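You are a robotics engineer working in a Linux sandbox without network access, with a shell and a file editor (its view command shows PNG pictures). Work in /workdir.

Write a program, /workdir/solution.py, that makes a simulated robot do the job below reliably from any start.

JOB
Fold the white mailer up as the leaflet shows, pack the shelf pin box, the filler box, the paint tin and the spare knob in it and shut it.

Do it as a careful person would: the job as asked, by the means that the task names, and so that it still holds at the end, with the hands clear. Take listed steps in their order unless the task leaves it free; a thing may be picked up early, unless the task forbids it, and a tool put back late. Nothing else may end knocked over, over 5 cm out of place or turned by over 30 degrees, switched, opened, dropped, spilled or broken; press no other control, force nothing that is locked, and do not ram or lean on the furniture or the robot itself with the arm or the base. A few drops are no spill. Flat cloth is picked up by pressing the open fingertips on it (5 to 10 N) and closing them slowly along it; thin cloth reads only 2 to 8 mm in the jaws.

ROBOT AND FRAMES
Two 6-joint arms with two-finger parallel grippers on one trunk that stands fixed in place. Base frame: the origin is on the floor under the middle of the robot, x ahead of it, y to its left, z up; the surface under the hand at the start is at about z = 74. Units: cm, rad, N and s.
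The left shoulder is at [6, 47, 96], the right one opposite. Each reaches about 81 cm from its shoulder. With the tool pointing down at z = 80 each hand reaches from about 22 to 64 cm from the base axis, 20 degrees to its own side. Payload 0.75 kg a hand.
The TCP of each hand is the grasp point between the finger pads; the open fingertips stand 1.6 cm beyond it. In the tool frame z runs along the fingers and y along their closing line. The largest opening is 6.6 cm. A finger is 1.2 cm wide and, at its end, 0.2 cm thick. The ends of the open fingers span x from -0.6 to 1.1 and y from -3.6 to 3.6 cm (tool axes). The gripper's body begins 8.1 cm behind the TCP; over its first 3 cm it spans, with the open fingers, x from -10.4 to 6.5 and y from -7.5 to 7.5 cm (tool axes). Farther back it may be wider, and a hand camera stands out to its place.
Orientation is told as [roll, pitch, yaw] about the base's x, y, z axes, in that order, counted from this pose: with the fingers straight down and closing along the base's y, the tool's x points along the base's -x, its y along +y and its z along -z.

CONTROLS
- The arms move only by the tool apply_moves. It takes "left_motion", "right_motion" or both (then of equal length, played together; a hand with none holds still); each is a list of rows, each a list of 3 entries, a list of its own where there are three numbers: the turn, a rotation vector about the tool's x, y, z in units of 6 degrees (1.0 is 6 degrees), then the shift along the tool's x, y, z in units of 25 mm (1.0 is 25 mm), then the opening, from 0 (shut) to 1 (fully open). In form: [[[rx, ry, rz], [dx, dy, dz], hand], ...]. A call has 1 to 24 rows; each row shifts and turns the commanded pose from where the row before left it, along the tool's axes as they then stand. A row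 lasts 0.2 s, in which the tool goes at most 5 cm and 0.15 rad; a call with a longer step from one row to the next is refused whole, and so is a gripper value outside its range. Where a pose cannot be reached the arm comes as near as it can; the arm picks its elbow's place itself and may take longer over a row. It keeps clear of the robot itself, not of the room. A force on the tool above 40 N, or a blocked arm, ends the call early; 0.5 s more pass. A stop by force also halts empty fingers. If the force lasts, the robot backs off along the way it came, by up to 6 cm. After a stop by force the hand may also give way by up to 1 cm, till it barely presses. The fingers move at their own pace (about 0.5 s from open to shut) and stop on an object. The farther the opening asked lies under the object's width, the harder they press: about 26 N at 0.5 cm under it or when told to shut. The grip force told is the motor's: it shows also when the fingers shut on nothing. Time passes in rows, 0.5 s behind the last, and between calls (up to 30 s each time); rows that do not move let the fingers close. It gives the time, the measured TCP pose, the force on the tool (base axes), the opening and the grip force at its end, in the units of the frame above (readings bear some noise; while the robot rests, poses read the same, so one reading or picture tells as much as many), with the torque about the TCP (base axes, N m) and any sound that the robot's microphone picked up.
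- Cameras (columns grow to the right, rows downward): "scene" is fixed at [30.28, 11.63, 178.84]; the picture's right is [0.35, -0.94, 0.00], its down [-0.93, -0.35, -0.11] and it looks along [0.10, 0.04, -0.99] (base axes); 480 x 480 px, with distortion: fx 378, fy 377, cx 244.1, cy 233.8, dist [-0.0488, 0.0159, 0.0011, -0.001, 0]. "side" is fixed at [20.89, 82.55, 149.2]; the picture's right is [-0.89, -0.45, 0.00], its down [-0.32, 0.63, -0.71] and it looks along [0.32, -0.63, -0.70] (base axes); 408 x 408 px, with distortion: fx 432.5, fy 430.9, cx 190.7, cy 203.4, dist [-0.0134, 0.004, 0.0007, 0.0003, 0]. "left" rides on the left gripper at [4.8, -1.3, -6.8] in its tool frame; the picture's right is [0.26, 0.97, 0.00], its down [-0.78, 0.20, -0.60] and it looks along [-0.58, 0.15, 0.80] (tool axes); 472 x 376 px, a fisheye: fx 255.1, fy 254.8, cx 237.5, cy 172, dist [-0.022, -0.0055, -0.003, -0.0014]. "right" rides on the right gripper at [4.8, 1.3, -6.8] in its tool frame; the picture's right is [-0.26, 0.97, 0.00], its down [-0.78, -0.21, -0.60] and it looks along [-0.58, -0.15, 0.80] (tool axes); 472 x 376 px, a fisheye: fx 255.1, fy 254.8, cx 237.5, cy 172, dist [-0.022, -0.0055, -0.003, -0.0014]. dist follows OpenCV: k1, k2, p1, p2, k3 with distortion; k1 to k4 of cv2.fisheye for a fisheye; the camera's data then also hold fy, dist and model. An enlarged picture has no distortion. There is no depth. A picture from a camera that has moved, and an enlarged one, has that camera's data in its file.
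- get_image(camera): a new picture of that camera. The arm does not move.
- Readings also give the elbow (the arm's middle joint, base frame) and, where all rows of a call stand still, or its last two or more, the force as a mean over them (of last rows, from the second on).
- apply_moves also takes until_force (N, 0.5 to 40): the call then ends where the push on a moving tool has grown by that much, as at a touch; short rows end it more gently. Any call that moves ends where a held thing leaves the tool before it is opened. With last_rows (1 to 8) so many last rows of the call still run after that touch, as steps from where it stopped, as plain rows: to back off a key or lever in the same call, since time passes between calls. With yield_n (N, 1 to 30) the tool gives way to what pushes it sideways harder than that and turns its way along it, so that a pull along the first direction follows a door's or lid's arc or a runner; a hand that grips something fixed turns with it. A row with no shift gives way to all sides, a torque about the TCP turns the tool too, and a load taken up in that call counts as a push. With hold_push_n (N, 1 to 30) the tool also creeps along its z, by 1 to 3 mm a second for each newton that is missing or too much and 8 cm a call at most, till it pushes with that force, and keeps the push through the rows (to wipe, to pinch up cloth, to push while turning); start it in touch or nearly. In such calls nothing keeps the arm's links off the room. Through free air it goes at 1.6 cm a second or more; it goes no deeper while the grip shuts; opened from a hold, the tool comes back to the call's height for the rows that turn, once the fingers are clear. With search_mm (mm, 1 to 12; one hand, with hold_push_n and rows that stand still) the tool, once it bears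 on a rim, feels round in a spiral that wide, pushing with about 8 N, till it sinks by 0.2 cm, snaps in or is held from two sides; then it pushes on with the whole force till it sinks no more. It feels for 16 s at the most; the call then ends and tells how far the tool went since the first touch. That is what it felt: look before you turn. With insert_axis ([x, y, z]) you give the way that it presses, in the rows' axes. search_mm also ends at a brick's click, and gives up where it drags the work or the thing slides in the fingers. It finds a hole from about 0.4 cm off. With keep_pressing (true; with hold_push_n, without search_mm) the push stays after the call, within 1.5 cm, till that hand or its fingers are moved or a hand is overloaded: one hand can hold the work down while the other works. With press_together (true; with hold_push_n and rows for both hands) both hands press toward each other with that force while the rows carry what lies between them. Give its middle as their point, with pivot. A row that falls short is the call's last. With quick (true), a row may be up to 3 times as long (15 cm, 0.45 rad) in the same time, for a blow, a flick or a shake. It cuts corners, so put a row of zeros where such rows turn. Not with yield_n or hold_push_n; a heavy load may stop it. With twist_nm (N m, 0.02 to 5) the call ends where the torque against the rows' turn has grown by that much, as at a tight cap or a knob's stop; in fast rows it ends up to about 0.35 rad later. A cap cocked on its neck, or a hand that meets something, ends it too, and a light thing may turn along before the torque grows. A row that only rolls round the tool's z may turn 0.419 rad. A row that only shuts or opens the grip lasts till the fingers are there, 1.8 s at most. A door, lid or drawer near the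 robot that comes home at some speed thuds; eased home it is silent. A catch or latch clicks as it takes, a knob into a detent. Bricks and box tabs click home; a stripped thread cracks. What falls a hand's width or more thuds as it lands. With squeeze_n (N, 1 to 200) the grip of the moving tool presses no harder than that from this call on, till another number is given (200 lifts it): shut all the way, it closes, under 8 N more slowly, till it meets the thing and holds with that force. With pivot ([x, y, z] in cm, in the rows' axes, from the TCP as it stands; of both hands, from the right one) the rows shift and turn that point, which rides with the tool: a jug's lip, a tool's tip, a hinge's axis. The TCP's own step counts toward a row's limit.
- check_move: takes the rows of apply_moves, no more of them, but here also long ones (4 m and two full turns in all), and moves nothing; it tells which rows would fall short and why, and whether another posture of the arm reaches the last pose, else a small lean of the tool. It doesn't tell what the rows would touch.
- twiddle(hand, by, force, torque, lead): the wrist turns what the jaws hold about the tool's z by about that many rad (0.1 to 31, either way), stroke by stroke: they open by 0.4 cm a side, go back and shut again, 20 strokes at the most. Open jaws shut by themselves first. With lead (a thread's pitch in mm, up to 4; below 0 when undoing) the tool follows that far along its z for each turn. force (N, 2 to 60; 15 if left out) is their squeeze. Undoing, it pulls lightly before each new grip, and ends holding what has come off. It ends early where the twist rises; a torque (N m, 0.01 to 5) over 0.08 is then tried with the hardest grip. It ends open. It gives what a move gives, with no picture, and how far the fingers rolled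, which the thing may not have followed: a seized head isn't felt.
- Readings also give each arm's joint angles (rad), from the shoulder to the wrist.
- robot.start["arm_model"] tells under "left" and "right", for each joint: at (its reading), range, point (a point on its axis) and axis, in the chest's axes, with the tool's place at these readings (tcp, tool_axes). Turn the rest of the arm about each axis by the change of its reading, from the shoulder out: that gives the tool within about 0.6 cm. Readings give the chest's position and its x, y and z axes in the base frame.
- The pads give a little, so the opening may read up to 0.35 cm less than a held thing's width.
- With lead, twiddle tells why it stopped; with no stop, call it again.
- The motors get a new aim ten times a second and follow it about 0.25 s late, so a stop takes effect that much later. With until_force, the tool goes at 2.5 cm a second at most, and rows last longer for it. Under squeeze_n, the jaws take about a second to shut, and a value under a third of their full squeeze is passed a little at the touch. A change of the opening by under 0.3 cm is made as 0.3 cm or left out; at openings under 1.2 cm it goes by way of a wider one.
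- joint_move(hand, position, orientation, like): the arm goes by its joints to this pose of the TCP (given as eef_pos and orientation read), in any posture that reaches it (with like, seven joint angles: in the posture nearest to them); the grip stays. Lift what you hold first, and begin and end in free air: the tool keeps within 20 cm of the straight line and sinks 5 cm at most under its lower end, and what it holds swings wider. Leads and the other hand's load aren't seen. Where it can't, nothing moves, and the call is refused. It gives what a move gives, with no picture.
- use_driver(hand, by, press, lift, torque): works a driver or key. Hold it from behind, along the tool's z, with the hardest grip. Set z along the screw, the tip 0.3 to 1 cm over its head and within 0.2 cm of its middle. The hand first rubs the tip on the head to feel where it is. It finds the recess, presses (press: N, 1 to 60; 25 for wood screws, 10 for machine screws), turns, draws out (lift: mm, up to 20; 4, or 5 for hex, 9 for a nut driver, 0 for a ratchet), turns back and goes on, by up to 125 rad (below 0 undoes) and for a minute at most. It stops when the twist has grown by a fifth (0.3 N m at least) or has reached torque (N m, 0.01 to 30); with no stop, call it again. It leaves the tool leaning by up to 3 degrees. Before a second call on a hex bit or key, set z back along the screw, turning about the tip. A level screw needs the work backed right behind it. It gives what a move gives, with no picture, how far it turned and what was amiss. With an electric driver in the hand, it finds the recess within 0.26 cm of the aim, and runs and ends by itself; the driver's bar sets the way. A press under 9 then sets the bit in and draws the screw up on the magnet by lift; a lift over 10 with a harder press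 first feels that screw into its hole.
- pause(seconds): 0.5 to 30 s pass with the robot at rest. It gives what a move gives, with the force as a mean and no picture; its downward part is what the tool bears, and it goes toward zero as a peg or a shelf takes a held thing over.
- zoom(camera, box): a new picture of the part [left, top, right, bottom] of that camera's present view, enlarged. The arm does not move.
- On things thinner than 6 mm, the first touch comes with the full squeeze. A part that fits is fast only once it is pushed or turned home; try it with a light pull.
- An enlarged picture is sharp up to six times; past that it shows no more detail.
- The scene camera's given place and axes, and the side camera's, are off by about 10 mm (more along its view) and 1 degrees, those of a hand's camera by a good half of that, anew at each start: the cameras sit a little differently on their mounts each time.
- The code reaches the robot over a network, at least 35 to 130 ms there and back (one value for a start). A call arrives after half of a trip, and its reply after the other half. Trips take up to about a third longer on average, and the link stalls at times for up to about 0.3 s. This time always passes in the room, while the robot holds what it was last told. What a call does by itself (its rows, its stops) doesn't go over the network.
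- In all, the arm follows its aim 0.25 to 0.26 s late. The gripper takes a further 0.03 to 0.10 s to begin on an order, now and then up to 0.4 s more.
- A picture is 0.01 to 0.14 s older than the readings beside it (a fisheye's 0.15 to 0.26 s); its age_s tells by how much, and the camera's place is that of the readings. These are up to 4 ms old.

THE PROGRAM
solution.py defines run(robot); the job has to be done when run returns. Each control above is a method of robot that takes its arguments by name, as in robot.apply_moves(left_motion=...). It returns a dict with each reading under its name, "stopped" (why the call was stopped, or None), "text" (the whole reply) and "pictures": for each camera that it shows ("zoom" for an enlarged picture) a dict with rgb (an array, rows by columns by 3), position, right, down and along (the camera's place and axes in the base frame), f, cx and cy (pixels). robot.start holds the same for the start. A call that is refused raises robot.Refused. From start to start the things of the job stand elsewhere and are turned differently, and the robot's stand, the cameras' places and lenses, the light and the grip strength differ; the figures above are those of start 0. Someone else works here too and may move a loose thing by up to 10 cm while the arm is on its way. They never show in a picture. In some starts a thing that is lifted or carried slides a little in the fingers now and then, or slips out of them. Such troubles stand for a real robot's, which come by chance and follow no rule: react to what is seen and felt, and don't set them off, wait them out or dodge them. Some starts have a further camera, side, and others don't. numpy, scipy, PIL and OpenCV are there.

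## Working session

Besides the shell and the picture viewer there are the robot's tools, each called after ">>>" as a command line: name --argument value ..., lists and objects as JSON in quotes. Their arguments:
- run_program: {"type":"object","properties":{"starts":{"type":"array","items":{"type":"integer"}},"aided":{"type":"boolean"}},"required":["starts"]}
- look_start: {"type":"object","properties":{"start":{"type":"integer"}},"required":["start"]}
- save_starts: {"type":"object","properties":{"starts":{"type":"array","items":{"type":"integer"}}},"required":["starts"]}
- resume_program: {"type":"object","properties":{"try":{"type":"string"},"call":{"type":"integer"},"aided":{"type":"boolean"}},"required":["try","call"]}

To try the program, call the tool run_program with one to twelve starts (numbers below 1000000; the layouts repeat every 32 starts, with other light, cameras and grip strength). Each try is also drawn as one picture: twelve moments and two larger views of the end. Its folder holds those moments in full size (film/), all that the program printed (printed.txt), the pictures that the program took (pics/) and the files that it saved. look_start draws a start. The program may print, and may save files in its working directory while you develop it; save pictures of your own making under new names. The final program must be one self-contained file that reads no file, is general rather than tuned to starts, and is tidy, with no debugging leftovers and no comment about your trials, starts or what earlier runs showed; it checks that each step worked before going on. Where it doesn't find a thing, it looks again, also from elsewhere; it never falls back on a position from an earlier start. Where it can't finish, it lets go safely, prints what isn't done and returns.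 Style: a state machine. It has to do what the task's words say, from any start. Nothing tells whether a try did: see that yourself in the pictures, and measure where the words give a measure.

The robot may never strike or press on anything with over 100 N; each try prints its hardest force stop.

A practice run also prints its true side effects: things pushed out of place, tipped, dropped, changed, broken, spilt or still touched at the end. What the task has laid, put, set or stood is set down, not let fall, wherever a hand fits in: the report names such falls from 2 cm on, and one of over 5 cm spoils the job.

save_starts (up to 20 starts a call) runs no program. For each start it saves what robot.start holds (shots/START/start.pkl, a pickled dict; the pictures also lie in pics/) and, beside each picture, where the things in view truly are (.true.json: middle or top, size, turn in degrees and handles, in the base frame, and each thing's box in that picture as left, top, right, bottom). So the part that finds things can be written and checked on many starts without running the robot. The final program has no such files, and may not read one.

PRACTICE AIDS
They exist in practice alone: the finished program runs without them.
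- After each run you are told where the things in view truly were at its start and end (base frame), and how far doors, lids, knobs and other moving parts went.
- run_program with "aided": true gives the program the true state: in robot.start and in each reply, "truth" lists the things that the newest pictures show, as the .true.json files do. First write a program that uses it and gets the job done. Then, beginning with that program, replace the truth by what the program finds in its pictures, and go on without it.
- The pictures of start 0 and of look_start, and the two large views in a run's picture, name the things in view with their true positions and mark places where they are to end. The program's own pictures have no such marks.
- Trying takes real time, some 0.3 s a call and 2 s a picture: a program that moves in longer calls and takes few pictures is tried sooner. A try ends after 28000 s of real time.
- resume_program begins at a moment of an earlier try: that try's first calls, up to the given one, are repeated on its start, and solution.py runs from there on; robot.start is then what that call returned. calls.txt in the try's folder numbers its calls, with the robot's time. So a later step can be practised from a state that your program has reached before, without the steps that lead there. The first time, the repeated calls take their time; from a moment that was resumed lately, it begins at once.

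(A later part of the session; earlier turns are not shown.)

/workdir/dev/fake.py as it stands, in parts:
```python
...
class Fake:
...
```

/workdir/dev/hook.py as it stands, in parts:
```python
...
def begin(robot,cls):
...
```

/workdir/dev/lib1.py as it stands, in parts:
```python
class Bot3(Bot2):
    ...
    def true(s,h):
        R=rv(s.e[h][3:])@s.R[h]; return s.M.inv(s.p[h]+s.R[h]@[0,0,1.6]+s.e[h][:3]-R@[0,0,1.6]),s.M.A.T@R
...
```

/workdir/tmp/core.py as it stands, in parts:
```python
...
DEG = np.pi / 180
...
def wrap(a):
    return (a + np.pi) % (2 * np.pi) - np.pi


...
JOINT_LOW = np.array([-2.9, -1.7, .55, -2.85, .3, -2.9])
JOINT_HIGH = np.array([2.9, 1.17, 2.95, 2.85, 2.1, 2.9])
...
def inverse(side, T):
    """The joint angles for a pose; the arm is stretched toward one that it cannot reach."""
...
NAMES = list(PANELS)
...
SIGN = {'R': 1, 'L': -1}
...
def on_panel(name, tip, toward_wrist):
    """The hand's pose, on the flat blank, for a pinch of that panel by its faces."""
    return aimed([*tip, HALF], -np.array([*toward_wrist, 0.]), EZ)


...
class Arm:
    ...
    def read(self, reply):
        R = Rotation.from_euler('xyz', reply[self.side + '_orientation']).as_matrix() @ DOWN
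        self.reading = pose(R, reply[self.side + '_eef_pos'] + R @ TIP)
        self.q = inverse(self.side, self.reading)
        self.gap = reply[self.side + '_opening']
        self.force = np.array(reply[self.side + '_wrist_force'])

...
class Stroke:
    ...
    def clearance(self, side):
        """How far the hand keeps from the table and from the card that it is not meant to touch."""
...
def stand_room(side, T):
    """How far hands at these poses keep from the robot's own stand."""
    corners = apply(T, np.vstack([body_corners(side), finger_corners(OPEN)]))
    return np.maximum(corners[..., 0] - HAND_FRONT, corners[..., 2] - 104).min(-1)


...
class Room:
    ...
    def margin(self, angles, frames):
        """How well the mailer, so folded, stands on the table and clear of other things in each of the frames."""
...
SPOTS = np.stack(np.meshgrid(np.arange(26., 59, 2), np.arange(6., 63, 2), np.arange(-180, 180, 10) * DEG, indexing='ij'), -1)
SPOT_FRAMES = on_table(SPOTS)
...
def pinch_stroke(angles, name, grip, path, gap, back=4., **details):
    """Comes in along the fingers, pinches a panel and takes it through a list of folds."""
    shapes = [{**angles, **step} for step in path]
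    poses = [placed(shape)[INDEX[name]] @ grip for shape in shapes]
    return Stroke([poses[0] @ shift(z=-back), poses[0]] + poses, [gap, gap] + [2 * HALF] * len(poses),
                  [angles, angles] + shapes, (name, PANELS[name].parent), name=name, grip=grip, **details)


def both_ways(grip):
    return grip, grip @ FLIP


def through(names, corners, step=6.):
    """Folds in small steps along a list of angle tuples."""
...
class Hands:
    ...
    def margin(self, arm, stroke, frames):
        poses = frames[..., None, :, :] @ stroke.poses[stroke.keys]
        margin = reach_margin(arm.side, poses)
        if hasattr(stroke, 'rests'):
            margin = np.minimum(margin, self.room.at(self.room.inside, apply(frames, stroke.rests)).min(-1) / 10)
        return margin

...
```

```bash
cd /workdir && cat src/50_plan.py src/60_hands.py src/70_fold.py
```

```text
# ---------------------------------------------------------------- planning

STAND_FRONT = 17.5    # nothing on the table may come nearer to the robot's stand
HAND_FRONT = 19.5     # nor may a hand
ARM_RADIUS = 3.5


class Stroke:
    """A hand's way in the mailer's frame: poses, jaw gaps, the mailer's folds at each, and what the fingers may touch."""

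    def __init__(self, poses, gaps, shapes, touch=(), **details):
        self.poses = np.array(poses)
        self.gaps = np.broadcast_to(gaps, len(poses))
        self.shapes = shapes if isinstance(shapes, list) else [shapes] * len(poses)
        self.touch = touch
        self.keys = np.unique(np.linspace(0, len(poses) - 1, 14).round().astype(int))
        self.__dict__.update(details)

    def clearance(self, side):
        """How far the hand keeps from the table and from the card that it is not meant to touch."""
        untouched = ~np.isin(CARD_OWNER, [INDEX[name] for name in self.touch])
        least = apply(self.poses, body_corners(side))[..., 2].min()
        for k in self.keys:
            points = apply(inv(self.poses[k]), card(self.shapes[k]))
            least = min(least, body_distance(side, points).min() - HALF,
                        finger_distance(points[untouched], self.gaps[k]).min() - HALF + .5)
        return least


def stand_room(side, T):
    """How far hands at these poses keep from the robot's own stand."""
    corners = apply(T, np.vstack([body_corners(side), finger_corners(OPEN)]))
    return np.maximum(corners[..., 0] - HAND_FRONT, corners[..., 2] - 104).min(-1)


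def reach_margin(side, poses):
    """How well an arm can follow poses (..., k, 4, 4) without a jump; positive if it can."""
    q = inverse(side, poses)
    margin = np.minimum(joint_room(q), stand_room(side, poses) / 20).min(-1)
    return np.where(abs(np.diff(q, axis=-2)).max((-1, -2), initial=0) < 1.2, margin, -1)


def arm_distance(side, q, points):
    elbow, wrist = elbow_and_wrist(side, q)
    return np.minimum(segment_distance(elbow, wrist, points).min(-1),
                      segment_distance(0 * elbow + SHOULDER[side], elbow, points).min(-1)) - ARM_RADIUS


def free_distance(side, q, gap, points):
    """How far the whole arm, at each of the joint angles q, keeps from the points and the table."""
    T = forward(side, q)
    local = apply(inv(T), points)
    lowest = apply(T, np.vstack([body_corners(side), finger_corners(gap)]))[..., 2].min(-1) - TABLE
    return np.min([body_distance(side, local).min(-1), finger_distance(local, gap).min(-1),
                   arm_distance(side, q, points), lowest, stand_room(side, T) + 2.5], 0)


def route(side, start, goal, gap, points, want=2.):
    """Joint angles that lead from start to goal clear of the points; None if no way is found."""
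    ends = free_distance(side, np.array([start, goal]), gap, points)
    tips = forward(side, np.array([start, goal]))

    def clear(way):
        for a, b in zip(way, way[1:]):
            q = np.linspace(a, b, int(abs(b - a) @ [25, 25, 20, 10, 10, 6]) + 2)
            near = np.linalg.norm(forward(side, q)[:, None, :3, 3] - tips[:, :3, 3], axis=-1)
            need = np.minimum(want, (ends - .15 + .15 * near).min(1))
            for part in (slice(2, None, 4), slice(None)):
                if len(q[part]) and (free_distance(side, q[part], gap, points) < need[part]).any():
                    return False
        return True

    if clear([start, goal]):
        return [goal]
    rng = np.random.default_rng(0)
    ways = []
    for size in np.repeat([4, 8, 13, 20, 28], 60):
        vias = [nudged(T @ shift(z=-rng.uniform(0, size / 2)),
                       np.r_[rng.normal(0, size / 4, 2), rng.uniform(0, size), rng.normal(0, size / 100, 3)]) for T in tips]
        vias = inverse(side, np.array(vias))
        ways += [np.array([start, *v, goal]) for v in (vias, vias[:1], vias[1:]) if joint_room(v).min() > -.05]
    ways.sort(key=lambda way: np.linalg.norm(np.diff(way, axis=0) * [4, 4, 3, 1, 1.5, .7], axis=1).sum())
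    return next((list(way[1:]) for way in ways if clear(way)), None)


class Room:
    """A map of the table: how far each place is from other things and from the table's edge, and those things as points."""
    LOW, STEP, SHAPE = np.array([8., -60.]), .5, (190, 320)

    def __init__(self, table, taken, points):
        self.inside = (cv2.distanceTransform(table.astype(np.uint8), cv2.DIST_L2, 3)
                       - cv2.distanceTransform((~table).astype(np.uint8), cv2.DIST_L2, 3)) * self.STEP
        self.free = cv2.distanceTransform((~taken).astype(np.uint8), cv2.DIST_L2, 3) * self.STEP
        self.points = points

    @classmethod
    def grid(cls):
        cells = np.stack(np.meshgrid(*map(np.arange, cls.SHAPE), indexing='ij'), -1)
        return np.insert(cls.LOW + cells * cls.STEP, 2, TABLE, -1)

    def at(self, layer, points):
        cell = np.clip(((points[..., :2] - self.LOW) / self.STEP).round().astype(int), 0, np.array(self.SHAPE) - 1)
        return layer[cell[..., 0], cell[..., 1]]

    def margin(self, angles, frames):
        """How well the mailer, so folded, stands on the table and clear of other things in each of the frames."""
        points = card(angles)
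        rim = cv2.convexHull(points[:, :2].astype(np.float32))[:, 0]
        loop = np.vstack([rim, rim[:1]]).astype(float)
        outline = np.vstack([np.insert(rim, 2, 0, 1), along_lines([loop], 5)[0]])
        outline = points[np.linalg.norm(outline[:, None, :2] - points[:, :2], axis=-1).argmin(1)]
        outline = apply(frames, outline)
        stands = apply(frames, np.vstack([np.insert(PANELS['floor'].outline, 2, 0, 1), points.mean(0) * 1.5]))
        return np.min([self.at(self.free, outline).min(-1) - 1.5, outline[..., 0].min(-1) - STAND_FRONT,
                       self.at(self.inside, stands).min(-1) - .5], 0)


SPOTS = np.stack(np.meshgrid(np.arange(26., 59, 2), np.arange(6., 63, 2), np.arange(-180, 180, 10) * DEG, indexing='ij'), -1)
SPOT_FRAMES = on_table(SPOTS)


def spot_cell(spot):
    cell = np.round((spot - SPOTS[0, 0, 0]) / [2, 2, 10 * DEG]).astype(int)
    return (*np.clip(cell[:2], 0, np.array(SPOTS.shape[:2]) - 1), cell[2] % SPOTS.shape[2])


def spread_from(start, cost, q):
    """The least cost of dragging from the start cell to each cell, and each cell's step back."""
    steps = [(i, j, k) for i in (-1, 0, 1) for j in (-1, 0, 1) for k in (-1, 0, 1) if i or j or k]
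    prices = []
    for step in steps:
        price = cost * np.linalg.norm(step) + np.where(abs(q - np.roll(q, step, (0, 1, 2))).max(-1) < 1, 0, np.inf)
        if step[0]:
            price[0 if step[0] > 0 else -1] = np.inf
        if step[1]:
            price[:, 0 if step[1] > 0 else -1] = np.inf
        prices.append(price)
    total, back = np.full(cost.shape, np.inf), np.zeros(cost.shape + (3,), int)
    total[start], changed = 0, True
    while changed:
        changed = False
        for step, price in zip(steps, prices):
            offer = np.roll(total, step, (0, 1, 2)) + price
            better = offer < total - 1e-6
            total[better], back[better] = offer[better], step
            changed |= better.any()
    return total, back


# ---------------------------------------------------------------- hands at work on the mailer

def pinch_stroke(angles, name, grip, path, gap, back=4., **details):
    """Comes in along the fingers, pinches a panel and takes it through a list of folds."""
    shapes = [{**angles, **step} for step in path]
    poses = [placed(shape)[INDEX[name]] @ grip for shape in shapes]
    return Stroke([poses[0] @ shift(z=-back), poses[0]] + poses, [gap, gap] + [2 * HALF] * len(poses),
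                  [angles, angles] + shapes, (name, PANELS[name].parent), name=name, grip=grip, **details)


def both_ways(grip):
    return grip, grip @ FLIP


def through(names, corners, step=6.):
    """Folds in small steps along a list of angle tuples."""
    corners = np.array(corners, float).reshape(-1, len(names))
    rows = [corners[0]]
    for a, b in zip(corners, corners[1:]):
        rows += list(np.linspace(a, b, int(abs(b - a).max() / step) + 2)[1:])
    return [dict(zip(names, row)) for row in rows]


class Hands:
    """Looking, reaching, pinching and dragging."""

    def __init__(self, robot):
        self.robot = robot
        self.arms = {side: Arm(robot, side) for side in SHOULDER}
        self.left, self.right = self.arms['left'], self.arms['right']
        self.box = Tracker(self.arms)
        self.room = None

    def other(self, arm):
        return self.right if arm is self.left else self.left

    def obstacles(self, arm):
        return np.vstack([apply(self.box.frame, card(self.box.angles)), self.room.points, self.other(arm).outline()])

    def travel(self, arm, T, gap=None):
        """Takes the hand through free air to a pose in the base frame."""
        gap = arm.grip if gap is None else gap
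        way = route(arm.side, arm.aim + arm.offset, arm.aim_for(T) + arm.offset, max(gap, arm.grip), self.obstacles(arm))
        if way is None:
            raise Trouble('no free way for the %s hand' % arm.side)
        arm.follow([q - arm.offset for q in way], gap, speed=4.5, turn=.14)
        if np.linalg.norm(gap_between(forward(arm.side, arm.links()), forward(arm.side, arm.aim))[:3]) > 3:
            arm.resync()
            raise Trouble('the %s hand did not arrive' % arm.side)
        arm.learn_lag()

    def trace(self, arm, poses, gaps=None, **options):
        arm.trace(self.box.frame @ np.array(poses), gaps, **options)

    def look(self, arm):
        if not self.box.look(arm):
            raise Trouble('the mailer is not where it was expected')

    def overview(self, arm, of=(0, 0, 2)):
        """Looks at the mailer from above."""
        target = apply(self.box.frame, [of])[0]
        sight = arm.mount[:3, 3] + 26 * arm.mount[:3, 2]
        poses = np.array([pose(R, target - R @ sight) for roll in np.arange(0, 360, 20) * DEG for lean in (10, 30)
                          for R in [spin(2, roll) @ DOWN @ spin(1, lean * DEG)]])
        q = inverse(arm.side, poses)
        usable = (joint_room(q) > .05) & (free_distance(arm.side, q, OPEN, self.obstacles(arm)) > 3)
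        order = np.argsort(np.linalg.norm((q - arm.aim) * [4, 4, 3, 1, 1.5, .7], axis=1))
        tried = []
        for i in order[usable[order]]:
            if len(tried) < 3 and all(np.linalg.norm(poses[i, :3, 0] - poses[j, :3, 0]) > .8 for j in tried):
                tried.append(i)
                self.travel(arm, poses[i], OPEN)
                if self.box.look(arm):
                    return
        raise Trouble('the mailer is not where it was expected')

    # choosing where the mailer has to lie for a stroke

    def margin(self, arm, stroke, frames):
        poses = frames[..., None, :, :] @ stroke.poses[stroke.keys]
        margin = reach_margin(arm.side, poses)
        if hasattr(stroke, 'rests'):
            margin = np.minimum(margin, self.room.at(self.room.inside, apply(frames, stroke.rests)).min(-1) / 10)
        return margin

    def is_free(self, arm, stroke, frame):
        q = inverse(arm.side, frame @ stroke.poses[stroke.keys])
        others = np.vstack([self.room.points, self.other(arm).outline()])
        local = apply(inv(forward(arm.side, q)), others)
        return (min(body_distance(arm.side, local).min(), finger_distance(local, OPEN).min(),
                    arm_distance(arm.side, q, others).min()) > 1.5
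                and all(arm_distance(arm.side, q[i], apply(frame, card(stroke.shapes[k]))) > 1
                        for i, k in enumerate(stroke.keys)))

    def best_here(self, arm, strokes, least):
        margins = [self.margin(arm, stroke, self.box.frame) for stroke in strokes]
        return next((i for i in np.argsort(margins)[::-1]
                     if margins[i] > least and self.is_free(arm, strokes[i], self.box.frame)), None)

    def choose(self, arm, strokes, room=.8):
        """The number of the best stroke that the arm can make, after dragging the mailer round if need be."""
        numbers = [i for i, stroke in enumerate(strokes) if stroke.clearance(arm.side) > room]
        strokes = [strokes[i] for i in numbers]
        if not strokes:
            raise Trouble('the hand does not fit in')
        for least in (.08, .02, .02, 0):
            best = self.best_here(arm, strokes, least)
            if best is not None:
                return numbers[best]
            margins = np.array([self.margin(arm, stroke, SPOT_FRAMES) for stroke in strokes])
            self.bring(margins.max(0), lambda cell: any(
                margins[i][cell] > .1 and self.is_free(arm, stroke, SPOT_FRAMES[cell]) for i, stroke in enumerate(strokes)))
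        raise Trouble('no place is found for the mailer')

    def handles(self):
        """Pinches by which the mailer can be dragged."""
        angles, strokes = self.box.angles, []
        if angles['front'] > 45:
            for x in (-2.4, 2.4):
                for grip in both_ways(on_panel('front', (x, -8.6), (0, -1))):
                    strokes.append(pinch_stroke(angles, 'front', grip, [{}], 3.5))
        else:
            for wall, sy in (('front', -1), ('back', 1)):
                for n, sx in SIGN.items():
                    ear = wall + ' ear ' + n
                    if angles[ear] > 19 and angles[wall] < 10:
                        for grip in both_ways(on_panel(ear, (sx * 11.2, sy * 7.9), (sx, 0))):
                            strokes.append(pinch_stroke(angles, ear, grip, [{ear: max(angles[ear], 48)}], 5.7))
        return [stroke for stroke in strokes if stroke.clearance('left') > .8]

    def bring(self, worth, allowed):
        """Drags the mailer to a spot with a high worth, or as near to one as a single grip allows."""
        arm, start = self.left, spot_cell(self.box.spot)
        stands = self.room.margin(self.box.angles, SPOT_FRAMES)
        price = 1 + 2 * np.clip(1.5 - stands, 0, 9) ** 2
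        penalty = np.where((worth > .1) & (stands > 0), 60 * np.clip(.35 - worth, 0, 1) + 2 * price, np.inf)
        plans = []
        for handle in self.handles():
            if self.best_here(arm, [handle], -.05) is not None:
                held = SPOT_FRAMES @ handle.poses[1]
                cost = np.where((self.margin(arm, handle, SPOT_FRAMES) > .03) & (stands > min(-.5, stands[start] - 1)), price, np.inf)
                plans.append((handle, *spread_from(start, cost, inverse(arm.side, held))))
        if not plans:
            raise Trouble('the mailer offers no grip')
        totals = np.array([total + penalty for _, total, _ in plans])
        for k in np.argsort(totals, axis=None)[:300]:
            i, *cell = np.unravel_index(k, totals.shape)
            if np.isfinite(totals.flat[k]) and allowed(tuple(cell)):
                return self.drag(plans[i][0], plans[i][2], tuple(cell), start)
        goals = SPOTS[np.isfinite(penalty)]
        if not len(goals):
            raise Trouble('no place is found for the mailer')
        far = abs(wrap(SPOTS[0, 0, :, 2, None] - goals[:, 2])).min(1)
        totals = np.array([total + 200 * far + 2 * price for _, total, _ in plans])
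        i, *cell = np.unravel_index(totals.argmin(), totals.shape)
        self.drag(plans[i][0], plans[i][2], tuple(cell), start)

    def drag(self, handle, back, cell, start):
        arm, spots = self.left, []
        while cell != start:
            spots.insert(0, SPOTS[cell])
            i, j, k = np.subtract(cell, back[cell])
            cell = (i, j, k % SPOTS.shape[2])
        if not spots:
            raise Trouble('the mailer cannot be brought into reach')
        self.pinch(arm, handle)
        spots = np.array([self.box.spot] + spots)
        spots[:, 2] = np.unwrap(spots[:, 2])
        for _ in range(2):
            spots[1:-1] = (spots[:-2] + 2 * spots[1:-1] + spots[2:]) / 4
        held = inv(self.box.frame) @ arm.aimed_pose()
        try:
            arm.trace(shift(z=self.box.x[3] + .1) @ on_table(spots[1:]) @ held, speed=2.2)
        finally:
            now = arm.pose() @ inv(held)
            self.box.disturb(1, 3, [now[0, 3], now[1, 3], np.arctan2(now[1, 0], now[0, 0])])
        self.let_go(arm, handle.gaps[0])
        self.box.expect({handle.name: self.box.angles[handle.name]}, 4)
        self.look(arm)

    # pinching

    def reach(self, arm, stroke):
        """Goes to where a stroke begins and takes a close look there."""
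        self.travel(arm, self.box.frame @ stroke.poses[0], stroke.gaps[0])
        self.box.disturb(.3, 1)
        self.look(arm)

    def pinch(self, arm, stroke, squeeze=26):
        self.reach(arm, stroke)
        self.trace(arm, stroke.poses[:2], speed=1.3)
        arm.jaws(0, squeeze, 6)
        self.box.disturb(.5, 3)
        if not .08 < arm.gap < .9:
            raise Trouble('the card is not between the fingers')

    def let_go(self, arm, gap, back=4.):
        arm.push, arm.leaning = 0., False
        arm.jaws(gap)
        arm.line(arm.aimed_pose() @ shift(z=-back))


# ---------------------------------------------------------------- folding

class Folder(Hands):

    def pry_strokes(self, ear):
        """One fingertip presses behind the ear's crease while the other lifts its edge off the table."""
        panel = PANELS[ear]
        heel = panel.crease * [1, .98, 2] - .85 * panel.out
        flat = about(heel, -2.8 * DEG * panel.axis) @ aimed(heel + panel.out * OPEN / 2, -EZ, panel.out)
        leans = (0, 0, 10, 20, 30, 40)
        return [Stroke([shift(z=2.5 * (k == 0)) @ about(heel, panel.axis * lean * DEG) @ T for k, lean in enumerate(leans)],
                       OPEN, [{**self.box.angles, ear: lean} for lean in leans], (ear, panel.parent),
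                       name=ear, heel=heel, rests=[heel, heel + 7 * panel.out]) for T in both_ways(flat)]

    def pry(self, stroke):
        arm, panel, box = self.left, PANELS[stroke.name], self.box
        self.reach(arm, stroke)
        self.trace(arm, [shift(z=1.2) @ stroke.poses[1]])
        arm.learn_lag()
        self.trace(arm, [shift(z=1.2) @ stroke.poses[1]])
        self.trace(arm, [stroke.poses[1]], push=PUSH, speed=.3)
        arm.leaning = True
        self.note('landed')
        arm.jaws(2.6, SQUEEZE, 5)
        self.note('shut')
        T = arm.aimed_pose()
        heel = apply(T, [[0, -arm.gap / 2 * np.sign(stroke.poses[1, :3, 1] @ panel.out), 0]])[0]
        leans = np.r_[2, np.linspace(6, LEAN, 7)] * DEG
        arm.trace([shift(z=.15 * np.sin(a)) @ about(heel, box.frame[:3, :3] @ panel.axis * a) @ T for a in leans],
                  push=np.interp(leans / DEG, [15, 30], [PUSH, PUSH2]))
        arm.wait(1.5)
        self.note('lifted')
        arm.push, arm.leaning = 0., False
        T = arm.aimed_pose()
        arm.trace([shift(z=.3) @ T] * 2 + [shift(z=3) @ T @ shift(z=-2)], OPEN, squeeze_n=200)
        box.disturb(1, 4)
        box.expect({stroke.name: 14}, 10)
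        self.look(arm)

    def wall_strokes(self, wall, n):
        """Pinches a raised ear on the slant, stands its wall up by it and bears the wall down well past upright."""
        ear, sx, sy = wall + ' ear ' + n, SIGN[n], PANELS[wall].out[1]
        path = through((wall, ear), [(0, 52), (15, 52), (30, 47), (60, 32), (90, 18), (110, 10), (123, 5)])
        slant = (sx * np.sin(47 * DEG), sy * np.cos(47 * DEG))
        return [pinch_stroke(self.box.angles, ear, grip, path, 5.8, wall=wall)
                for grip in both_ways(on_panel(ear, (sx * 11.3, sy * 8.5), slant))]

    def raise_wall(self, stroke):
        arm, box, wall, ear = self.left, self.box, stroke.wall, stroke.name
        self.pinch(arm, stroke)
        self.note('pinched')
        self.trace(arm, stroke.poses[2:12], push=6)
        self.note('half')
        self.trace(arm, stroke.poses[12:], push=6)
        self.note('turned')
        # the outer finger alone goes on
        outer = -np.sign(stroke.grip[2, 1])
        held, crease = stroke.poses[-1], PANELS[wall]
        def bearing(angle, gap):
            tip = apply(about(crease.crease, crease.axis * (angle - 123) * DEG), [held[:3, 3]])[0]
            return pose(rot(-crease.axis * (angle - 123) * .5 * DEG) @ held[:3, :3], tip) @ shift(y=-outer * gap / 2)
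        steps = [(123, .3), (126, .8), (129, 1.5), (133, 2.3), (137, 3.1), (141, 3.9), (145, 4.5), (149, 5), (153, 5)]
        self.trace(arm, [bearing(*s) for s in steps[:4]], [g for _, g in steps[:4]], push=3, speed=.5, squeeze_n=200)
        self.note('opened')
        self.trace(arm, [bearing(*s) for s in steps[4:]], [g for _, g in steps[4:]], push=3, speed=.5)
        arm.wait(5)
        self.note('borne')
        back = [(a, 5) for a in range(145, 80, -8)]
        self.trace(arm, [bearing(*s) for s in back], push=0, speed=1)
        self.note('back')
        self.let_go(arm, 5)
        box.disturb(1.5, 6)
        box.expect({wall: 85, ear: 28}, 10)
        self.look(arm)
```

```bash
cd /workdir && cat dev/hook.py dev/e2.py dev/b.sh dev/fake.py dev/dbg.py dev/t6.py dev/mont.py; ls runs | tail -20
```

```text
# ======== dev hook
import pickle, os
np.set_printoptions(precision=2,suppress=True,linewidth=200)
TN={'front':'front wall','back':'back wall','lid':'lid','tuck':'tuck flap'}
for s_,w_ in(('L','left'),('R','right')):
    TN.update({'front ear '+s_:w_+' front ear','back ear '+s_:w_+' back ear','wing '+s_:w_+' lid wing','outer '+s_:w_+' outer wall','top '+s_:w_+' wall top','inner '+s_:w_+' inner wall'})
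SN={k:''.join(w[0] for w in k.split()) if ' ' in k else k[0].upper() for k in TN}
class Spy:
    def __init__(s,r):
        s.r=r; s.start=r.start; s.Refused=r.Refused; s.truth={}; s.fresh=set(); s.t=0; s.n=0; s.fake=hasattr(r,'fake'); s.take(r.start)
        if 'left_eef_pos' not in s.start: s.start=s.pause(seconds=.5)
    def take(s,r):
        s.t=r.get('time',s.t)
        if r.get('truth'): s.fresh={t['name'] for t in r['truth']}
        for t in r.get('truth',[]): s.truth[t['name']]=t
        if 'short' in r.get('text',''): print('  TEXT',r['text'][:300])
        if 'sound' in r: print('  SOUND',r['sound'])
        return r
    def __getattr__(s,k):
        def f(**a): s.n+=1; return s.take(getattr(s.r,k)(**a))
        return f
    def angles(s): return {k:s.truth['white mailer '+v]['now'] for k,v in TN.items() if 'white mailer '+v in s.truth}
    def spot(s): t=s.truth['white mailer']; return np.array([*t['centre'][:2],t['yaw']*DEG])
    def say(s):
        if 'white mailer' not in s.truth: return ''
        t=s.truth['white mailer']
        return 'TRUE %s %.0f%s '%(t['centre'],t['yaw'],' tilt %d'%t['tilt'] if t['tilt'] else '')+' '.join('%s=%.0f%s'%(SN[k],v,'' if 'white mailer '+TN[k] in s.fresh else '?') for k,v in s.angles().items() if abs(v)>1.5)
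IMS=[]
def keep(im,tag=''):
    im=cv2.resize(np.ascontiguousarray(im[...,::-1]),(400,int(400*im.shape[0]/im.shape[1])),interpolation=cv2.INTER_AREA); im=np.vstack([im,np.zeros((400-im.shape[0],400,3),np.uint8)])
    cv2.putText(im,'%d %s'%(len(IMS),tag),(3,14),0,.5,(0,0,255),1); IMS.append(im); k=(len(IMS)-1)//16; L=IMS[16*k:]
    cv2.imwrite('m%s.png'%(k or ''),np.vstack([np.hstack((L+[L[0]*0]*3)[i:i+4]) for i in range(0,len(L),4)]))
def drawn(P,f):
    im=P['rgb'].copy()
    for u,g in zip(f['pixels'],f['good']) if f else (): cv2.circle(im,tuple(int(v+.5) for v in u),1,(0,200,0) if g>.2 else (255,0,0),-1)
    return im
OPT=dict(looks=False,snap=True)
_fit,_look=Tracker.fit,Tracker.look
def fit_(s,arm,P):
    a,f=_fit(s,arm,P); s.last=(P,f); return a,f
def look_(s,arm):
    r=arm.robot
    if r.fake: s.slide=np.zeros(3); s.angles={k:(r.r.pried if k.startswith(('front ear','back ear')) and v==14 else v) for k,v in s.angles.items()}; return True
    ok=_look(s,arm); P,f=s.last
    if OPT['looks'] or not ok: keep(drawn(P,f),'look %d'%r.n)
    print('  look%d %s %.2f/%d est %s %.0f'%(r.n,'' if ok else 'FAIL',f['share'] if f else 0,f['good'].sum() if f else 0,s.x[:2].round(1),wrap(s.x[2])/DEG),' '.join('%s=%.0f'%(SN[k],v) for k,v in s.angles.items() if abs(v)>1.5),r.say())
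    return ok
Tracker.fit,Tracker.look=fit_,look_
def note(s,tag,cam='side',half=60,arm=None,at=(0,0,3)):
    r=s.robot; arm=arm or s.left
    if r.fake: return
    if OPT['snap']:
        P=r.start['pictures'].get(cam) if 'pictures' in r.start else None
        P=s.cams.get(cam) or s.cams['scene']; cam=cam if cam in s.cams else 'scene'
        u,v=np.clip(project(P,camera_pose(P),(arm.pose()[:3,3]*.6+apply(s.box.frame,[at])[0]*.4)[None])[0],half,P['rgb'].shape[0]-half)
        keep(r.zoom(camera=cam,box=[int(x) for x in(u-half,v-half,u+half,v+half)])['pictures']['zoom']['rgb'],tag)
    else: r.get_image(camera='scene')
    print('  %s@%d tip %s gap %.2f F %s'%(tag,r.n,s.box.hand(arm)[:3,3],arm.gap,arm.force.round()),r.say())
Hands.note=note
_drag=Hands.drag
def drag_(s,handle,back,cell,start):
    print('drag by',handle.name,'to',SPOTS[cell]/[1,1,DEG]); _drag(s,handle,back,cell,start)
Hands.drag=drag_
def room29(r):
    G=Room.grid(); table=(G[...,0]>27)&(G[...,1]>-45); tray=inv(on_table([45.4,-13,148*DEG])); L=apply(tray,G.reshape(-1,3)).reshape(G.shape)
    tr=(abs(L[...,0])<8.5)&(abs(L[...,1])<10); lf=(G[...,0]>75)&(G[...,1]>20)&(G[...,1]<68)
    pts=[G[::4,::4][tr[::4,::4]]+3*EZ]+[[[75+z*.3,y,74+z] for y in range(20,69,3)] for z in range(0,28,3)]
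    return Room(table,tr|lf,np.vstack(pts))
def begin(robot,cls):
    r=Spy(robot); j=cls(r); j.room=room29(r)
    for a in j.arms.values():
        a.resync()
        if a.gap<6.4: a.jaws(OPEN)
        a.mount=find_mount(a.picture(),a.side,a.gap)
    j.cams={}
    for c in('side','scene'):
        try: j.cams[c]=r.get_image(camera=c)['pictures'][c]
        except r.Refused: pass
    j.box.x[:3]=r.spot(); j.box.expect({k:v for k,v in r.angles().items() if v>1.5},2); j.box.disturb(.5,2); print('begin',r.say())
    return j
PUSH,PUSH2,SQUEEZE,LEAN=12,7,10,38
def run(robot):
    j=begin(robot,Folder); j.overview(j.left)
    for wall in('front','back'):
        for k in range(7):
            ears=[wall+' ear '+n for n in 'LR']; best=max(ears,key=j.box.angles.get)
            if j.box.angles[best]>19: break
            S=[s for e in([best] if j.box.angles[best]>3 else ears) for s in j.pry_strokes(e)]
            s=S[j.choose(j.left,S)]; print('pry',s.name); OPT['snap']=k==0 and wall=='front'; j.pry(s)
        else: return
        OPT['snap']=True
        S=j.wall_strokes(wall,best[-1]); j.raise_wall(S[j.choose(j.left,S)]); j.overview(j.left)
# usage: b.sh EXP START [lines]
cd /workdir; cat src/[1-8]*.py > tmp/core.py; cat tmp/core.py dev/hook.py dev/$1.py > solution.py; python dev/fake.py $2 2>&1 | tail -${3:-12}
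"""kinematic stand-in, only to catch python errors before a real try"""
import sys,pickle,json,runpy,os,numpy as np
sys.path.insert(0,'/workdir/dev')
import lib0 as L
class Fake:
    class Refused(Exception): pass
    fake=True; pried=22
    def __init__(s,n):
        s.start=pickle.load(open(f'/workdir/shots/{n}/start.pkl','rb')); T={}
        for c in ('scene','side','left','right'):
            for t in json.load(open(f'/workdir/shots/{n}/pics/000_{c}.true.json'))['things']: T[t['name']]=t
        for t in T.values():
            if 'now' in t: t['now']=json.loads(os.environ.get('NOW','{}')).get(t['name'][13:],0)
            if t['name']=='white mailer' and 'AT' in os.environ: a=json.loads(os.environ['AT']); t['centre']=a[:2]+[74.1]; t['yaw']=a[2]
        s.start['truth']=list(T.values()); s.st=dict(s.start); s.st['pictures']={}
        s.p={h:np.array(s.start[h+'_eef_pos']) for h in('left','right')}; s.R={h:L.rpy(s.start[h+'_orientation']) for h in s.p}; s.n=0
    def out(s):
        s.n+=1
        for h in s.p:
            s.st[h+'_eef_pos']=list(s.p[h]); s.st[h+'_orientation']=list(L.to_rpy(s.R[h])); q=L.ik(h,s.p[h],s.R[h])
            if q is None: print('FAKE unreachable',h,s.p[h])
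            elif q[4]>2.19 or q[4]<.08 or abs(q[3])>3.05 or abs(q[5])>3.05 or q[2]>3.1: print('FAKE limit',h,q)
        return dict(s.st)
    def apply_moves(s,**k):
        for h in s.p:
            rows=k.get(h+'_motion') or []
            assert len(rows)<=24
            for r,d,g in rows:
                assert np.linalg.norm(d)<=2 and np.linalg.norm(r)*6*L.D<=.15 and 0<=g<=1,(r,d,g)
                s.p[h]=s.p[h]+s.R[h]@d*2.5; s.R[h]=s.R[h]@L.rv(np.array(r)*6*L.D); s.st[h+'_opening']=max(.2,g*6.59); s.st['time']+=.2
        return s.out()
    def joint_move(s,hand,position,orientation,like=None): s.p[hand]=np.array(position); s.R[hand]=L.rpy(orientation); return s.out()
    def check_move(s,**k): return {"text":"ok","stopped":None}
    def pause(s,seconds): return s.out()
    def get_image(s,camera): return {'pictures':{camera:s.start['pictures'][camera]},'stopped':None}
    def zoom(s,camera,box): return {'pictures':{'zoom':s.start['pictures'][camera]},'stopped':None}
os.chdir('/workdir/tmp'); f=Fake(int(sys.argv[1])); runpy.run_path('/workdir/solution.py')['run'](f); print('FAKE ok',f.n,'calls',f.st['time'])
import sys,runpy,os,pickle
sys.argv=['x','29']
src=open('/workdir/dev/fake.py').read().rsplit('os.chdir',1)[0]; exec(src)
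exec(open('/workdir/tmp/core.py').read()); exec(open('/workdir/dev/hook.py').read())
os.chdir('/workdir/tmp')
def survey(j,S,arm=None,tag=''):
    arm=arm or j.left; st=j.room.margin(j.box.angles,SPOT_FRAMES)
    for s in S:
        m=j.margin(arm,s,SPOT_FRAMES); ms=np.where(st>0,m,-1); c=np.unravel_index(ms.argmax(),m.shape)
        ok=(ms>.1).sum((0,1))
        print(tag,getattr(s,'name',''),'clr %.1f'%s.clearance(arm.side),'best %.2f'%ms.max(),SPOTS[c]/[1,1,DEG],'n',ok.sum(),'yaws',''.join('.' if k==0 else '+' if k<20 else '#' for k in ok))
    return S
exec(open('/workdir/dev/dbg.py').read())
j=begin(Fake(29),Folder)
for w in('front','back'):
  for n in 'LR':
    survey(j,j.pry_strokes(w+' ear '+n),tag='pry')
for w in('front','back'):
  for n in 'LR':
    j.box.angles={**dict.fromkeys(NAMES[1:],0.),w+' ear '+n:22,'front':88*(w=='back')}
    S=survey(j,j.wall_strokes(w,n))
s=S[0]
for yaw in(-90,0,90,180): print(inverse('left',on_table([42,35,yaw*DEG])@s.poses[s.keys]).T.round(1))
import sys,cv2,numpy as np
def mont(ims,cols,sc=1):
    h=max(i.shape[0] for i in ims); w=max(i.shape[1] for i in ims)
    rows=(len(ims)+cols-1)//cols
    M=np.zeros((rows*h,cols*w,3),np.uint8)
    for k,i in enumerate(ims):
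        M[(k//cols)*h:(k//cols)*h+i.shape[0],(k%cols)*w:(k%cols)*w+i.shape[1]]=i
    if sc!=1: M=cv2.resize(M,None,fx=sc,fy=sc,interpolation=cv2.INTER_CUBIC if sc>1 else cv2.INTER_AREA)
    return M
if __name__=='__main__':
    out,cols,sc=sys.argv[1],int(sys.argv[2]),float(sys.argv[3])
    ims=[]
    for f in sys.argv[4:]:
        i=cv2.imread(f); cv2.putText(i,'/'.join(f.split('/')[-3:])[-32:],(2,12),0,0.4,(0,255,255),1); ims.append(i)
    cv2.imwrite(out,mont(ims,cols,sc))
014_start29
015_start29
016_start16
017_start29
018_start29
019_start29
020_start29
021_start29
022_start29
023_start29
024_start29
025_start29
026_start29
027_start29
028_start29
029_start29
030_start29
031_start29
032_start29
033_start29
```

View /workdir/start0/pics/000_scene.png

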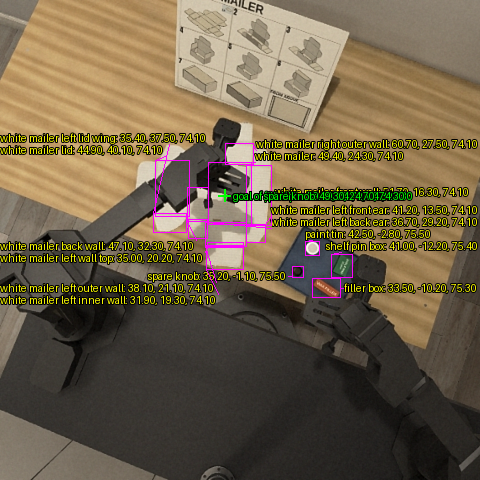

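```bash
cd /workdir && cat > dev/t7.py <<'EOF'
exec(open('/workdir/dev/dbg.py').read())
j=begin(Fake(29),Folder)
def marg(poses,br):
    q=inverse('left',poses)
    if br<0:
        q[...,3]=wrap(q[...,3]+np.pi); q[...,5]=wrap(q[...,5]+np.pi)
    hi=JOINT_HIGH.copy(); 
    if br<0: hi[4]=1.75
    m=np.minimum(np.minimum(q-JOINT_LOW,hi-q).min(-1),stand_room('left',poses)/20).min(-1)
    return np.where(abs(np.diff(q,axis=-2)).max((-1,-2),initial=0)<1.2,m,-1)
def sv(s,tag):
    st=j.room.margin(j.box.angles,SPOT_FRAMES); c0=s.clearance('left')
    if c0<.3: print(tag,'clr %.1f'%c0); return
    for br in(1,-1):
        m=marg(SPOT_FRAMES[...,None,:,:]@s.poses[s.keys],br); ms=np.where(st>0,m,-1); c=np.unravel_index(ms.argmax(),m.shape); ok=(ms>.1).sum((0,1))
        print(tag,'br%+d'%br,'clr %.1f'%c0,'best %.2f'%ms.max(),SPOTS[c]/[1,1,DEG],'n',ok.sum(),''.join('.' if k==0 else '+' if k<20 else '#' for k in ok))
if __name__=='__main__':
  for n in 'LR':
    ear='back ear '+n; sx=SIGN[n]
    for name,a0,P,tip,lam in(('full',{ear:22},[(0,52),(15,52),(30,47),(60,32),(90,18),(110,10),(123,5)],(11.3,8.5),47),
                     ('half',{ear:22},[(0,52),(15,52),(30,47),(60,32),(95,25)],(11.3,8.5),47),
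                     ('deep',{ear:20,'back':56},[(60,0),(123,0)],(7.6,9.6),57)):
        j.box.angles={**dict.fromkeys(NAMES[1:],0.),'front':88,**a0}
        path=through(('back',ear),P)
        for f,g in enumerate(both_ways(on_panel(ear,(sx*tip[0],tip[1]),(sx*np.sin(lam*DEG),np.cos(lam*DEG))))):
            sv(pinch_stroke(j.box.angles,ear,g,path,5.8),'%s %s f%d'%(n,name,f))
  j.box.angles={**dict.fromkeys(NAMES[1:],0.),'front':22}
  for f,g in enumerate(both_ways(on_panel('front',(2.4,-9.4),(0,-1)))):
    sv(pinch_stroke(j.box.angles,'front',g,through(('front',),[48,147]),5.8),'front f%d'%f)
EOF
cat src/[1-8]*.py > tmp/core.py; python dev/t7.py
```

```text
begin TRUE [46.4, 25.6, 74.1] -66 
L full f0 br+1 clr 0.4 best 0.17 [ 34.  30. -90.] n 22 .........+++.............++++.......
L full f0 br-1 clr 0.4 best -0.62 [  46.   24. -110.] n 0 ....................................
L full f1 br+1 clr 1.5 best -0.35 [  38.   24. -140.] n 0 ....................................
L full f1 br-1 clr 1.5 best 0.14 [58. 54. 70.] n 5 .........................++.........
L half f0 br+1 clr 0.8 best 0.19 [ 46.  62. 110.] n 81 .........+++.............+++++++....
L half f0 br-1 clr 0.8 best -0.07 [ 46.  22. -70.] n 0 ....................................
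L half f1 br+1 clr 1.5 best 0.08 [ 34.  40. -90.] n 0 ....................................
L half f1 br-1 clr 1.5 best 0.17 [58. 58. 80.] n 23 .........................++++.......
L deep f0 clr -1.0
L deep f1 br+1 clr 0.7 best -0.18 [56. 22. 50.] n 0 ....................................
L deep f1 br-1 clr 0.7 best 0.45 [ 54.  30. -40.] n 1001 ........+#########++..+#####++......
R full f0 br+1 clr 1.5 best -0.35 [ 34.  18. -90.] n 0 ....................................
R full f0 br-1 clr 1.5 best 0.14 [52. 24. 90.] n 13 ...........................+++......
R full f1 br+1 clr 0.4 best 0.16 [52. 24. 90.] n 30 .......+++................++++......
R full f1 br-1 clr 0.4 best -0.53 [  54.   22. -140.] n 0 ....................................
R half f0 br+1 clr 1.5 best 0.08 [ 34.  54. -90.] n 0 ....................................
R half f0 br-1 clr 1.5 best 0.19 [54. 28. 90.] n 51 ..........................+#++......
R half f1 br+1 clr 1.9 best 0.21 [50. 22. 80.] n 124 .......+++.............+++##++......
R half f1 br-1 clr 1.9 best -0.07 [  52.   26. -170.] n 0 ....................................
R deep f0 br+1 clr 0.7 best -0.19 [58. 42. 90.] n 0 ....................................
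R deep f0 br-1 clr 0.7 best 0.44 [  54.   62. -140.] n 810 .########+..............+#######++++
R deep f1 clr -0.2
front f0 br+1 clr 1.0 best 0.44 [40. 44.  0.] n 675 .............+#########+............
front f0 br-1 clr 1.0 best -1.00 [  26.    6. -180.] n 0 ....................................
front f1 br+1 clr 1.0 best 0.44 [ 44.  38. 160.] n 849 #####+.........................#####
front f1 br-1 clr 1.0 best -1.00 [  26.    6. -180.] n 0 ....................................
```

```bash
cd /workdir && cat dev/top.py && python - <<'EOF'
import json
for n in (0,):
    for c in ('scene','side'):
        d=json.load(open(f'shots/{n}/pics/000_{c}.true.json')); print(d.keys()); print([t['name'] for t in d['things']])
import pickle,numpy as np
for n in range(32):
    s=pickle.load(open(f'shots/{n}/start.pkl','rb')); P=s['pictures']
    print(n,'scene',np.round(P['scene']['position']),np.round(P['scene']['along'],1),P['scene']['rgb'].shape[:2],round(P['scene']['f']),'side',(np.round(P['side']['position']),np.round(P['side']['along'],1)) if 'side' in P else None)
EOF
```

```text
exec(open('/workdir/dev/lib0.py').read()); exec(open('/workdir/dev/vis0.py').read())
import json,sys
ims=[]
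for n in range(32):
    s=pickle.load(open(f'shots/{n}/start.pkl','rb')); P=s['pictures']['scene']
    y,x=np.meshgrid(np.arange(75,-45,-.4),np.arange(90,10,-.4)); X=np.stack([x,y,74+0*x],-1)
    im=grab(P['rgb'],lens(P,(X-P['position'])@camaxes(P)))[...,::-1].copy()
    px=lambda x,y:(int((75-y)/.4),int((90-x)/.4))
    cv2.circle(im,px(6,47),int(58/.4),(0,255,0),1); cv2.circle(im,px(6,-47),int(73/.4),(0,0,255),1); cv2.circle(im,px(6,-47),int(58/.4),(0,0,255),1)
    T={t['name']:t for c in('scene','side','left','right') for t in json.load(open(f'shots/{n}/pics/000_{c}.true.json'))['things']}
    M=Fr(T['white mailer']['centre'],T['white mailer']['yaw']*D)
    for k in NAMES: cv2.polylines(im,[np.array([px(*M.p(*p,0)[:2]) for p in PAN[k]['poly']])],True,(255,120,0),1)
    cv2.putText(im,str(n),(3,14),0,.5,(0,255,255),2); ims.append(im)
cv2.imwrite('tmp/a.png',np.vstack([np.hstack((ims+[ims[0]*0]*4)[i:i+6]) for i in range(0,36,6)]))
dict_keys(['time_s', 'things'])
['white mailer', 'shelf pin box', 'white mailer inside', 'filler box', 'paint tin', 'spare knob', 'white mailer left outer wall', 'white mailer back wall', 'white mailer left back ear', 'white mailer left wall top', 'white mailer front wall', 'white mailer left front ear', 'white mailer left inner wall', 'white mailer lid', 'white mailer left lid wing', 'white mailer right outer wall']
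dict_keys(['time_s', 'things'])
['white mailer', 'shelf pin box', 'white mailer inside', 'filler box', 'paint tin', 'spare knob', 'white mailer left outer wall', 'white mailer back wall', 'white mailer left back ear', 'white mailer left wall top', 'white mailer front wall', 'white mailer left front ear', 'white mailer left inner wall', 'white mailer lid', 'white mailer left lid wing', 'white mailer right outer wall']
0 scene [ 30.  12. 179.] [ 0.1  0.  -1. ] (480, 480) 378 side (array([ 21.,  83., 149.]), array([ 0.3, -0.6, -0.7]))
1 scene [ 18. -14. 172.] [ 0.2  0.3 -0.9] (480, 480) 458 side (array([  2.,  82., 143.]), array([ 0.4, -0.6, -0.7]))
2 scene [  8.  11. 209.] [ 0.3 -0.  -1. ] (480, 480) 620 side (array([  9., -29., 162.]), array([ 0.3,  0.4, -0.8]))
3 scene [ 37. -11. 180.] [ 0.   0.2 -1. ] (480, 480) 444 side (array([ -7.,  73., 190.]), array([ 0.4, -0.5, -0.8]))
4 scene [ 60.   4. 182.] [-0.1  0.1 -1. ] (480, 480) 428 side (array([-36., 101., 208.]), array([ 0.5, -0.5, -0.7]))
5 scene [ 22.  17. 175.] [ 0.2  0.1 -1. ] (480, 480) 411 side (array([-37., -48., 214.]), array([ 0.5,  0.4, -0.8]))
6 scene [ 31.  50. 172.] [ 0.2 -0.3 -0.9] (480, 480) 386 side (array([ 10., 112., 164.]), array([ 0.3, -0.7, -0.7]))
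7 scene [ 26.  22. 175.] [ 0.1 -0.1 -1. ] (480, 480) 385 side (array([-25., -24., 184.]), array([ 0.5,  0.3, -0.8]))
8 scene [ 33.   7. 179.] [ 0.1  0.1 -1. ] (480, 480) 401 side (array([  3.,  79., 138.]), array([ 0.6, -0.6, -0.6]))
9 scene [ 36.  14. 175.] [ 0.1 -0.1 -1. ] (480, 480) 389 side (array([ 18., 145., 169.]), array([ 0.2, -0.8, -0.5]))
10 scene [ 32.  33. 175.] [ 0.2 -0.1 -1. ] (480, 480) 449 side (array([ 28.,  84., 144.]), array([ 0.3, -0.7, -0.7]))
11 scene [ 55.  43. 212.] [-0.1 -0.2 -1. ] (480, 480) 553 side (array([ -6., 107., 221.]), array([ 0.3, -0.5, -0.8]))
12 scene [-22. 111. 205.] [ 0.4 -0.6 -0.7] (480, 480) 620 side (array([  5.,  64., 153.]), array([ 0.4, -0.6, -0.7]))
13 scene [ 21.  49. 174.] [ 0.2 -0.4 -0.9] (480, 480) 374 side (array([ 22., -33., 165.]), array([ 0.2,  0.5, -0.8]))
14 scene [ 19.  20. 174.] [ 0.3 -0.  -1. ] (480, 480) 514 side (array([  6., 113., 158.]), array([ 0.4, -0.7, -0.6]))
15 scene [ 13.  34. 173.] [ 0.2 -0.3 -0.9] (480, 480) 374 side (array([ -7., 141., 181.]), array([ 0.3, -0.8, -0.6]))
16 scene [ 17.  31. 169.] [ 0.3 -0.3 -0.9] (480, 480) 374 side (array([-43.,  93., 196.]), array([ 0.5, -0.5, -0.7]))
17 scene [  8.  -4. 178.] [ 0.3  0.1 -1. ] (480, 480) 426 side (array([ 15.,  76., 152.]), array([ 0.3, -0.6, -0.7]))
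18 scene [ 27.  42. 173.] [ 0.2 -0.2 -1. ] (480, 480) 415 side (array([ 19., -20., 160.]), array([ 0.3,  0.5, -0.8]))
19 scene [  8.  -8. 173.] [ 0.2  0.2 -0.9] (480, 480) 405 side (array([ 29.,  84., 137.]), array([ 0.1, -0.8, -0.6]))
20 scene [ 22. -87. 166.] [ 0.2  0.6 -0.8] (480, 480) 398 side (array([ 67.,  63., 166.]), array([-0.2, -0.5, -0.8]))
21 scene [ 23.  29. 173.] [ 0.3 -0.2 -0.9] (480, 480) 410 side (array([  6., -41., 152.]), array([ 0.4,  0.5, -0.7]))
22 scene [ 29.  22. 175.] [ 0.1 -0.1 -1. ] (480, 480) 376 side (array([ 37.,  82., 136.]), array([ 0.1, -0.8, -0.6]))
23 scene [ 17.  44. 171.] [ 0.2 -0.3 -0.9] (480, 480) 383 side (array([ 20., 135., 203.]), array([ 0.1, -0.7, -0.7]))
24 scene [ 33.  30. 176.] [ 0.1 -0.1 -1. ] (480, 480) 412 side (array([  5., 131., 197.]), array([ 0.3, -0.7, -0.7]))
25 scene [ 28.  38. 178.] [ 0.2 -0.2 -1. ] (480, 480) 353 side (array([ 18.,  88., 140.]), array([ 0.4, -0.7, -0.6]))
26 scene [ 23.   3. 180.] [ 0.1 -0.1 -1. ] (480, 480) 390 side (array([ 14.,  66., 146.]), array([ 0.3, -0.7, -0.7]))
27 scene [ 47.   1. 211.] [-0.1  0.2 -1. ] (480, 480) 616 side (array([ -4., -17., 154.]), array([ 0.4,  0.5, -0.8]))
28 scene [ 20.  52. 175.] [ 0.2 -0.2 -1. ] (480, 480) 355 side (array([-18., 112., 156.]), array([ 0.5, -0.6, -0.6]))
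29 scene [ 50.  19. 180.] [-0.1 -0.1 -1. ] (480, 480) 373 side (array([  6., -82., 220.]), array([ 0.2,  0.6, -0.8]))
30 scene [ 34.  25. 171.] [ 0.1 -0.2 -1. ] (480, 480) 403 side (array([ -5., 128., 182.]), array([ 0.3, -0.7, -0.6]))
31 scene [ 46.  28. 230.] [-0. -0. -1.] (480, 480) 620 side (array([ -2., -69., 163.]), array([ 0.4,  0.6, -0.7]))
```

```bash
cd /workdir && python dev/top.py && python -c "
import cv2; i=cv2.imread('tmp/a.png'); print(i.shape)"
```

```text
(1200, 1800, 3)
```

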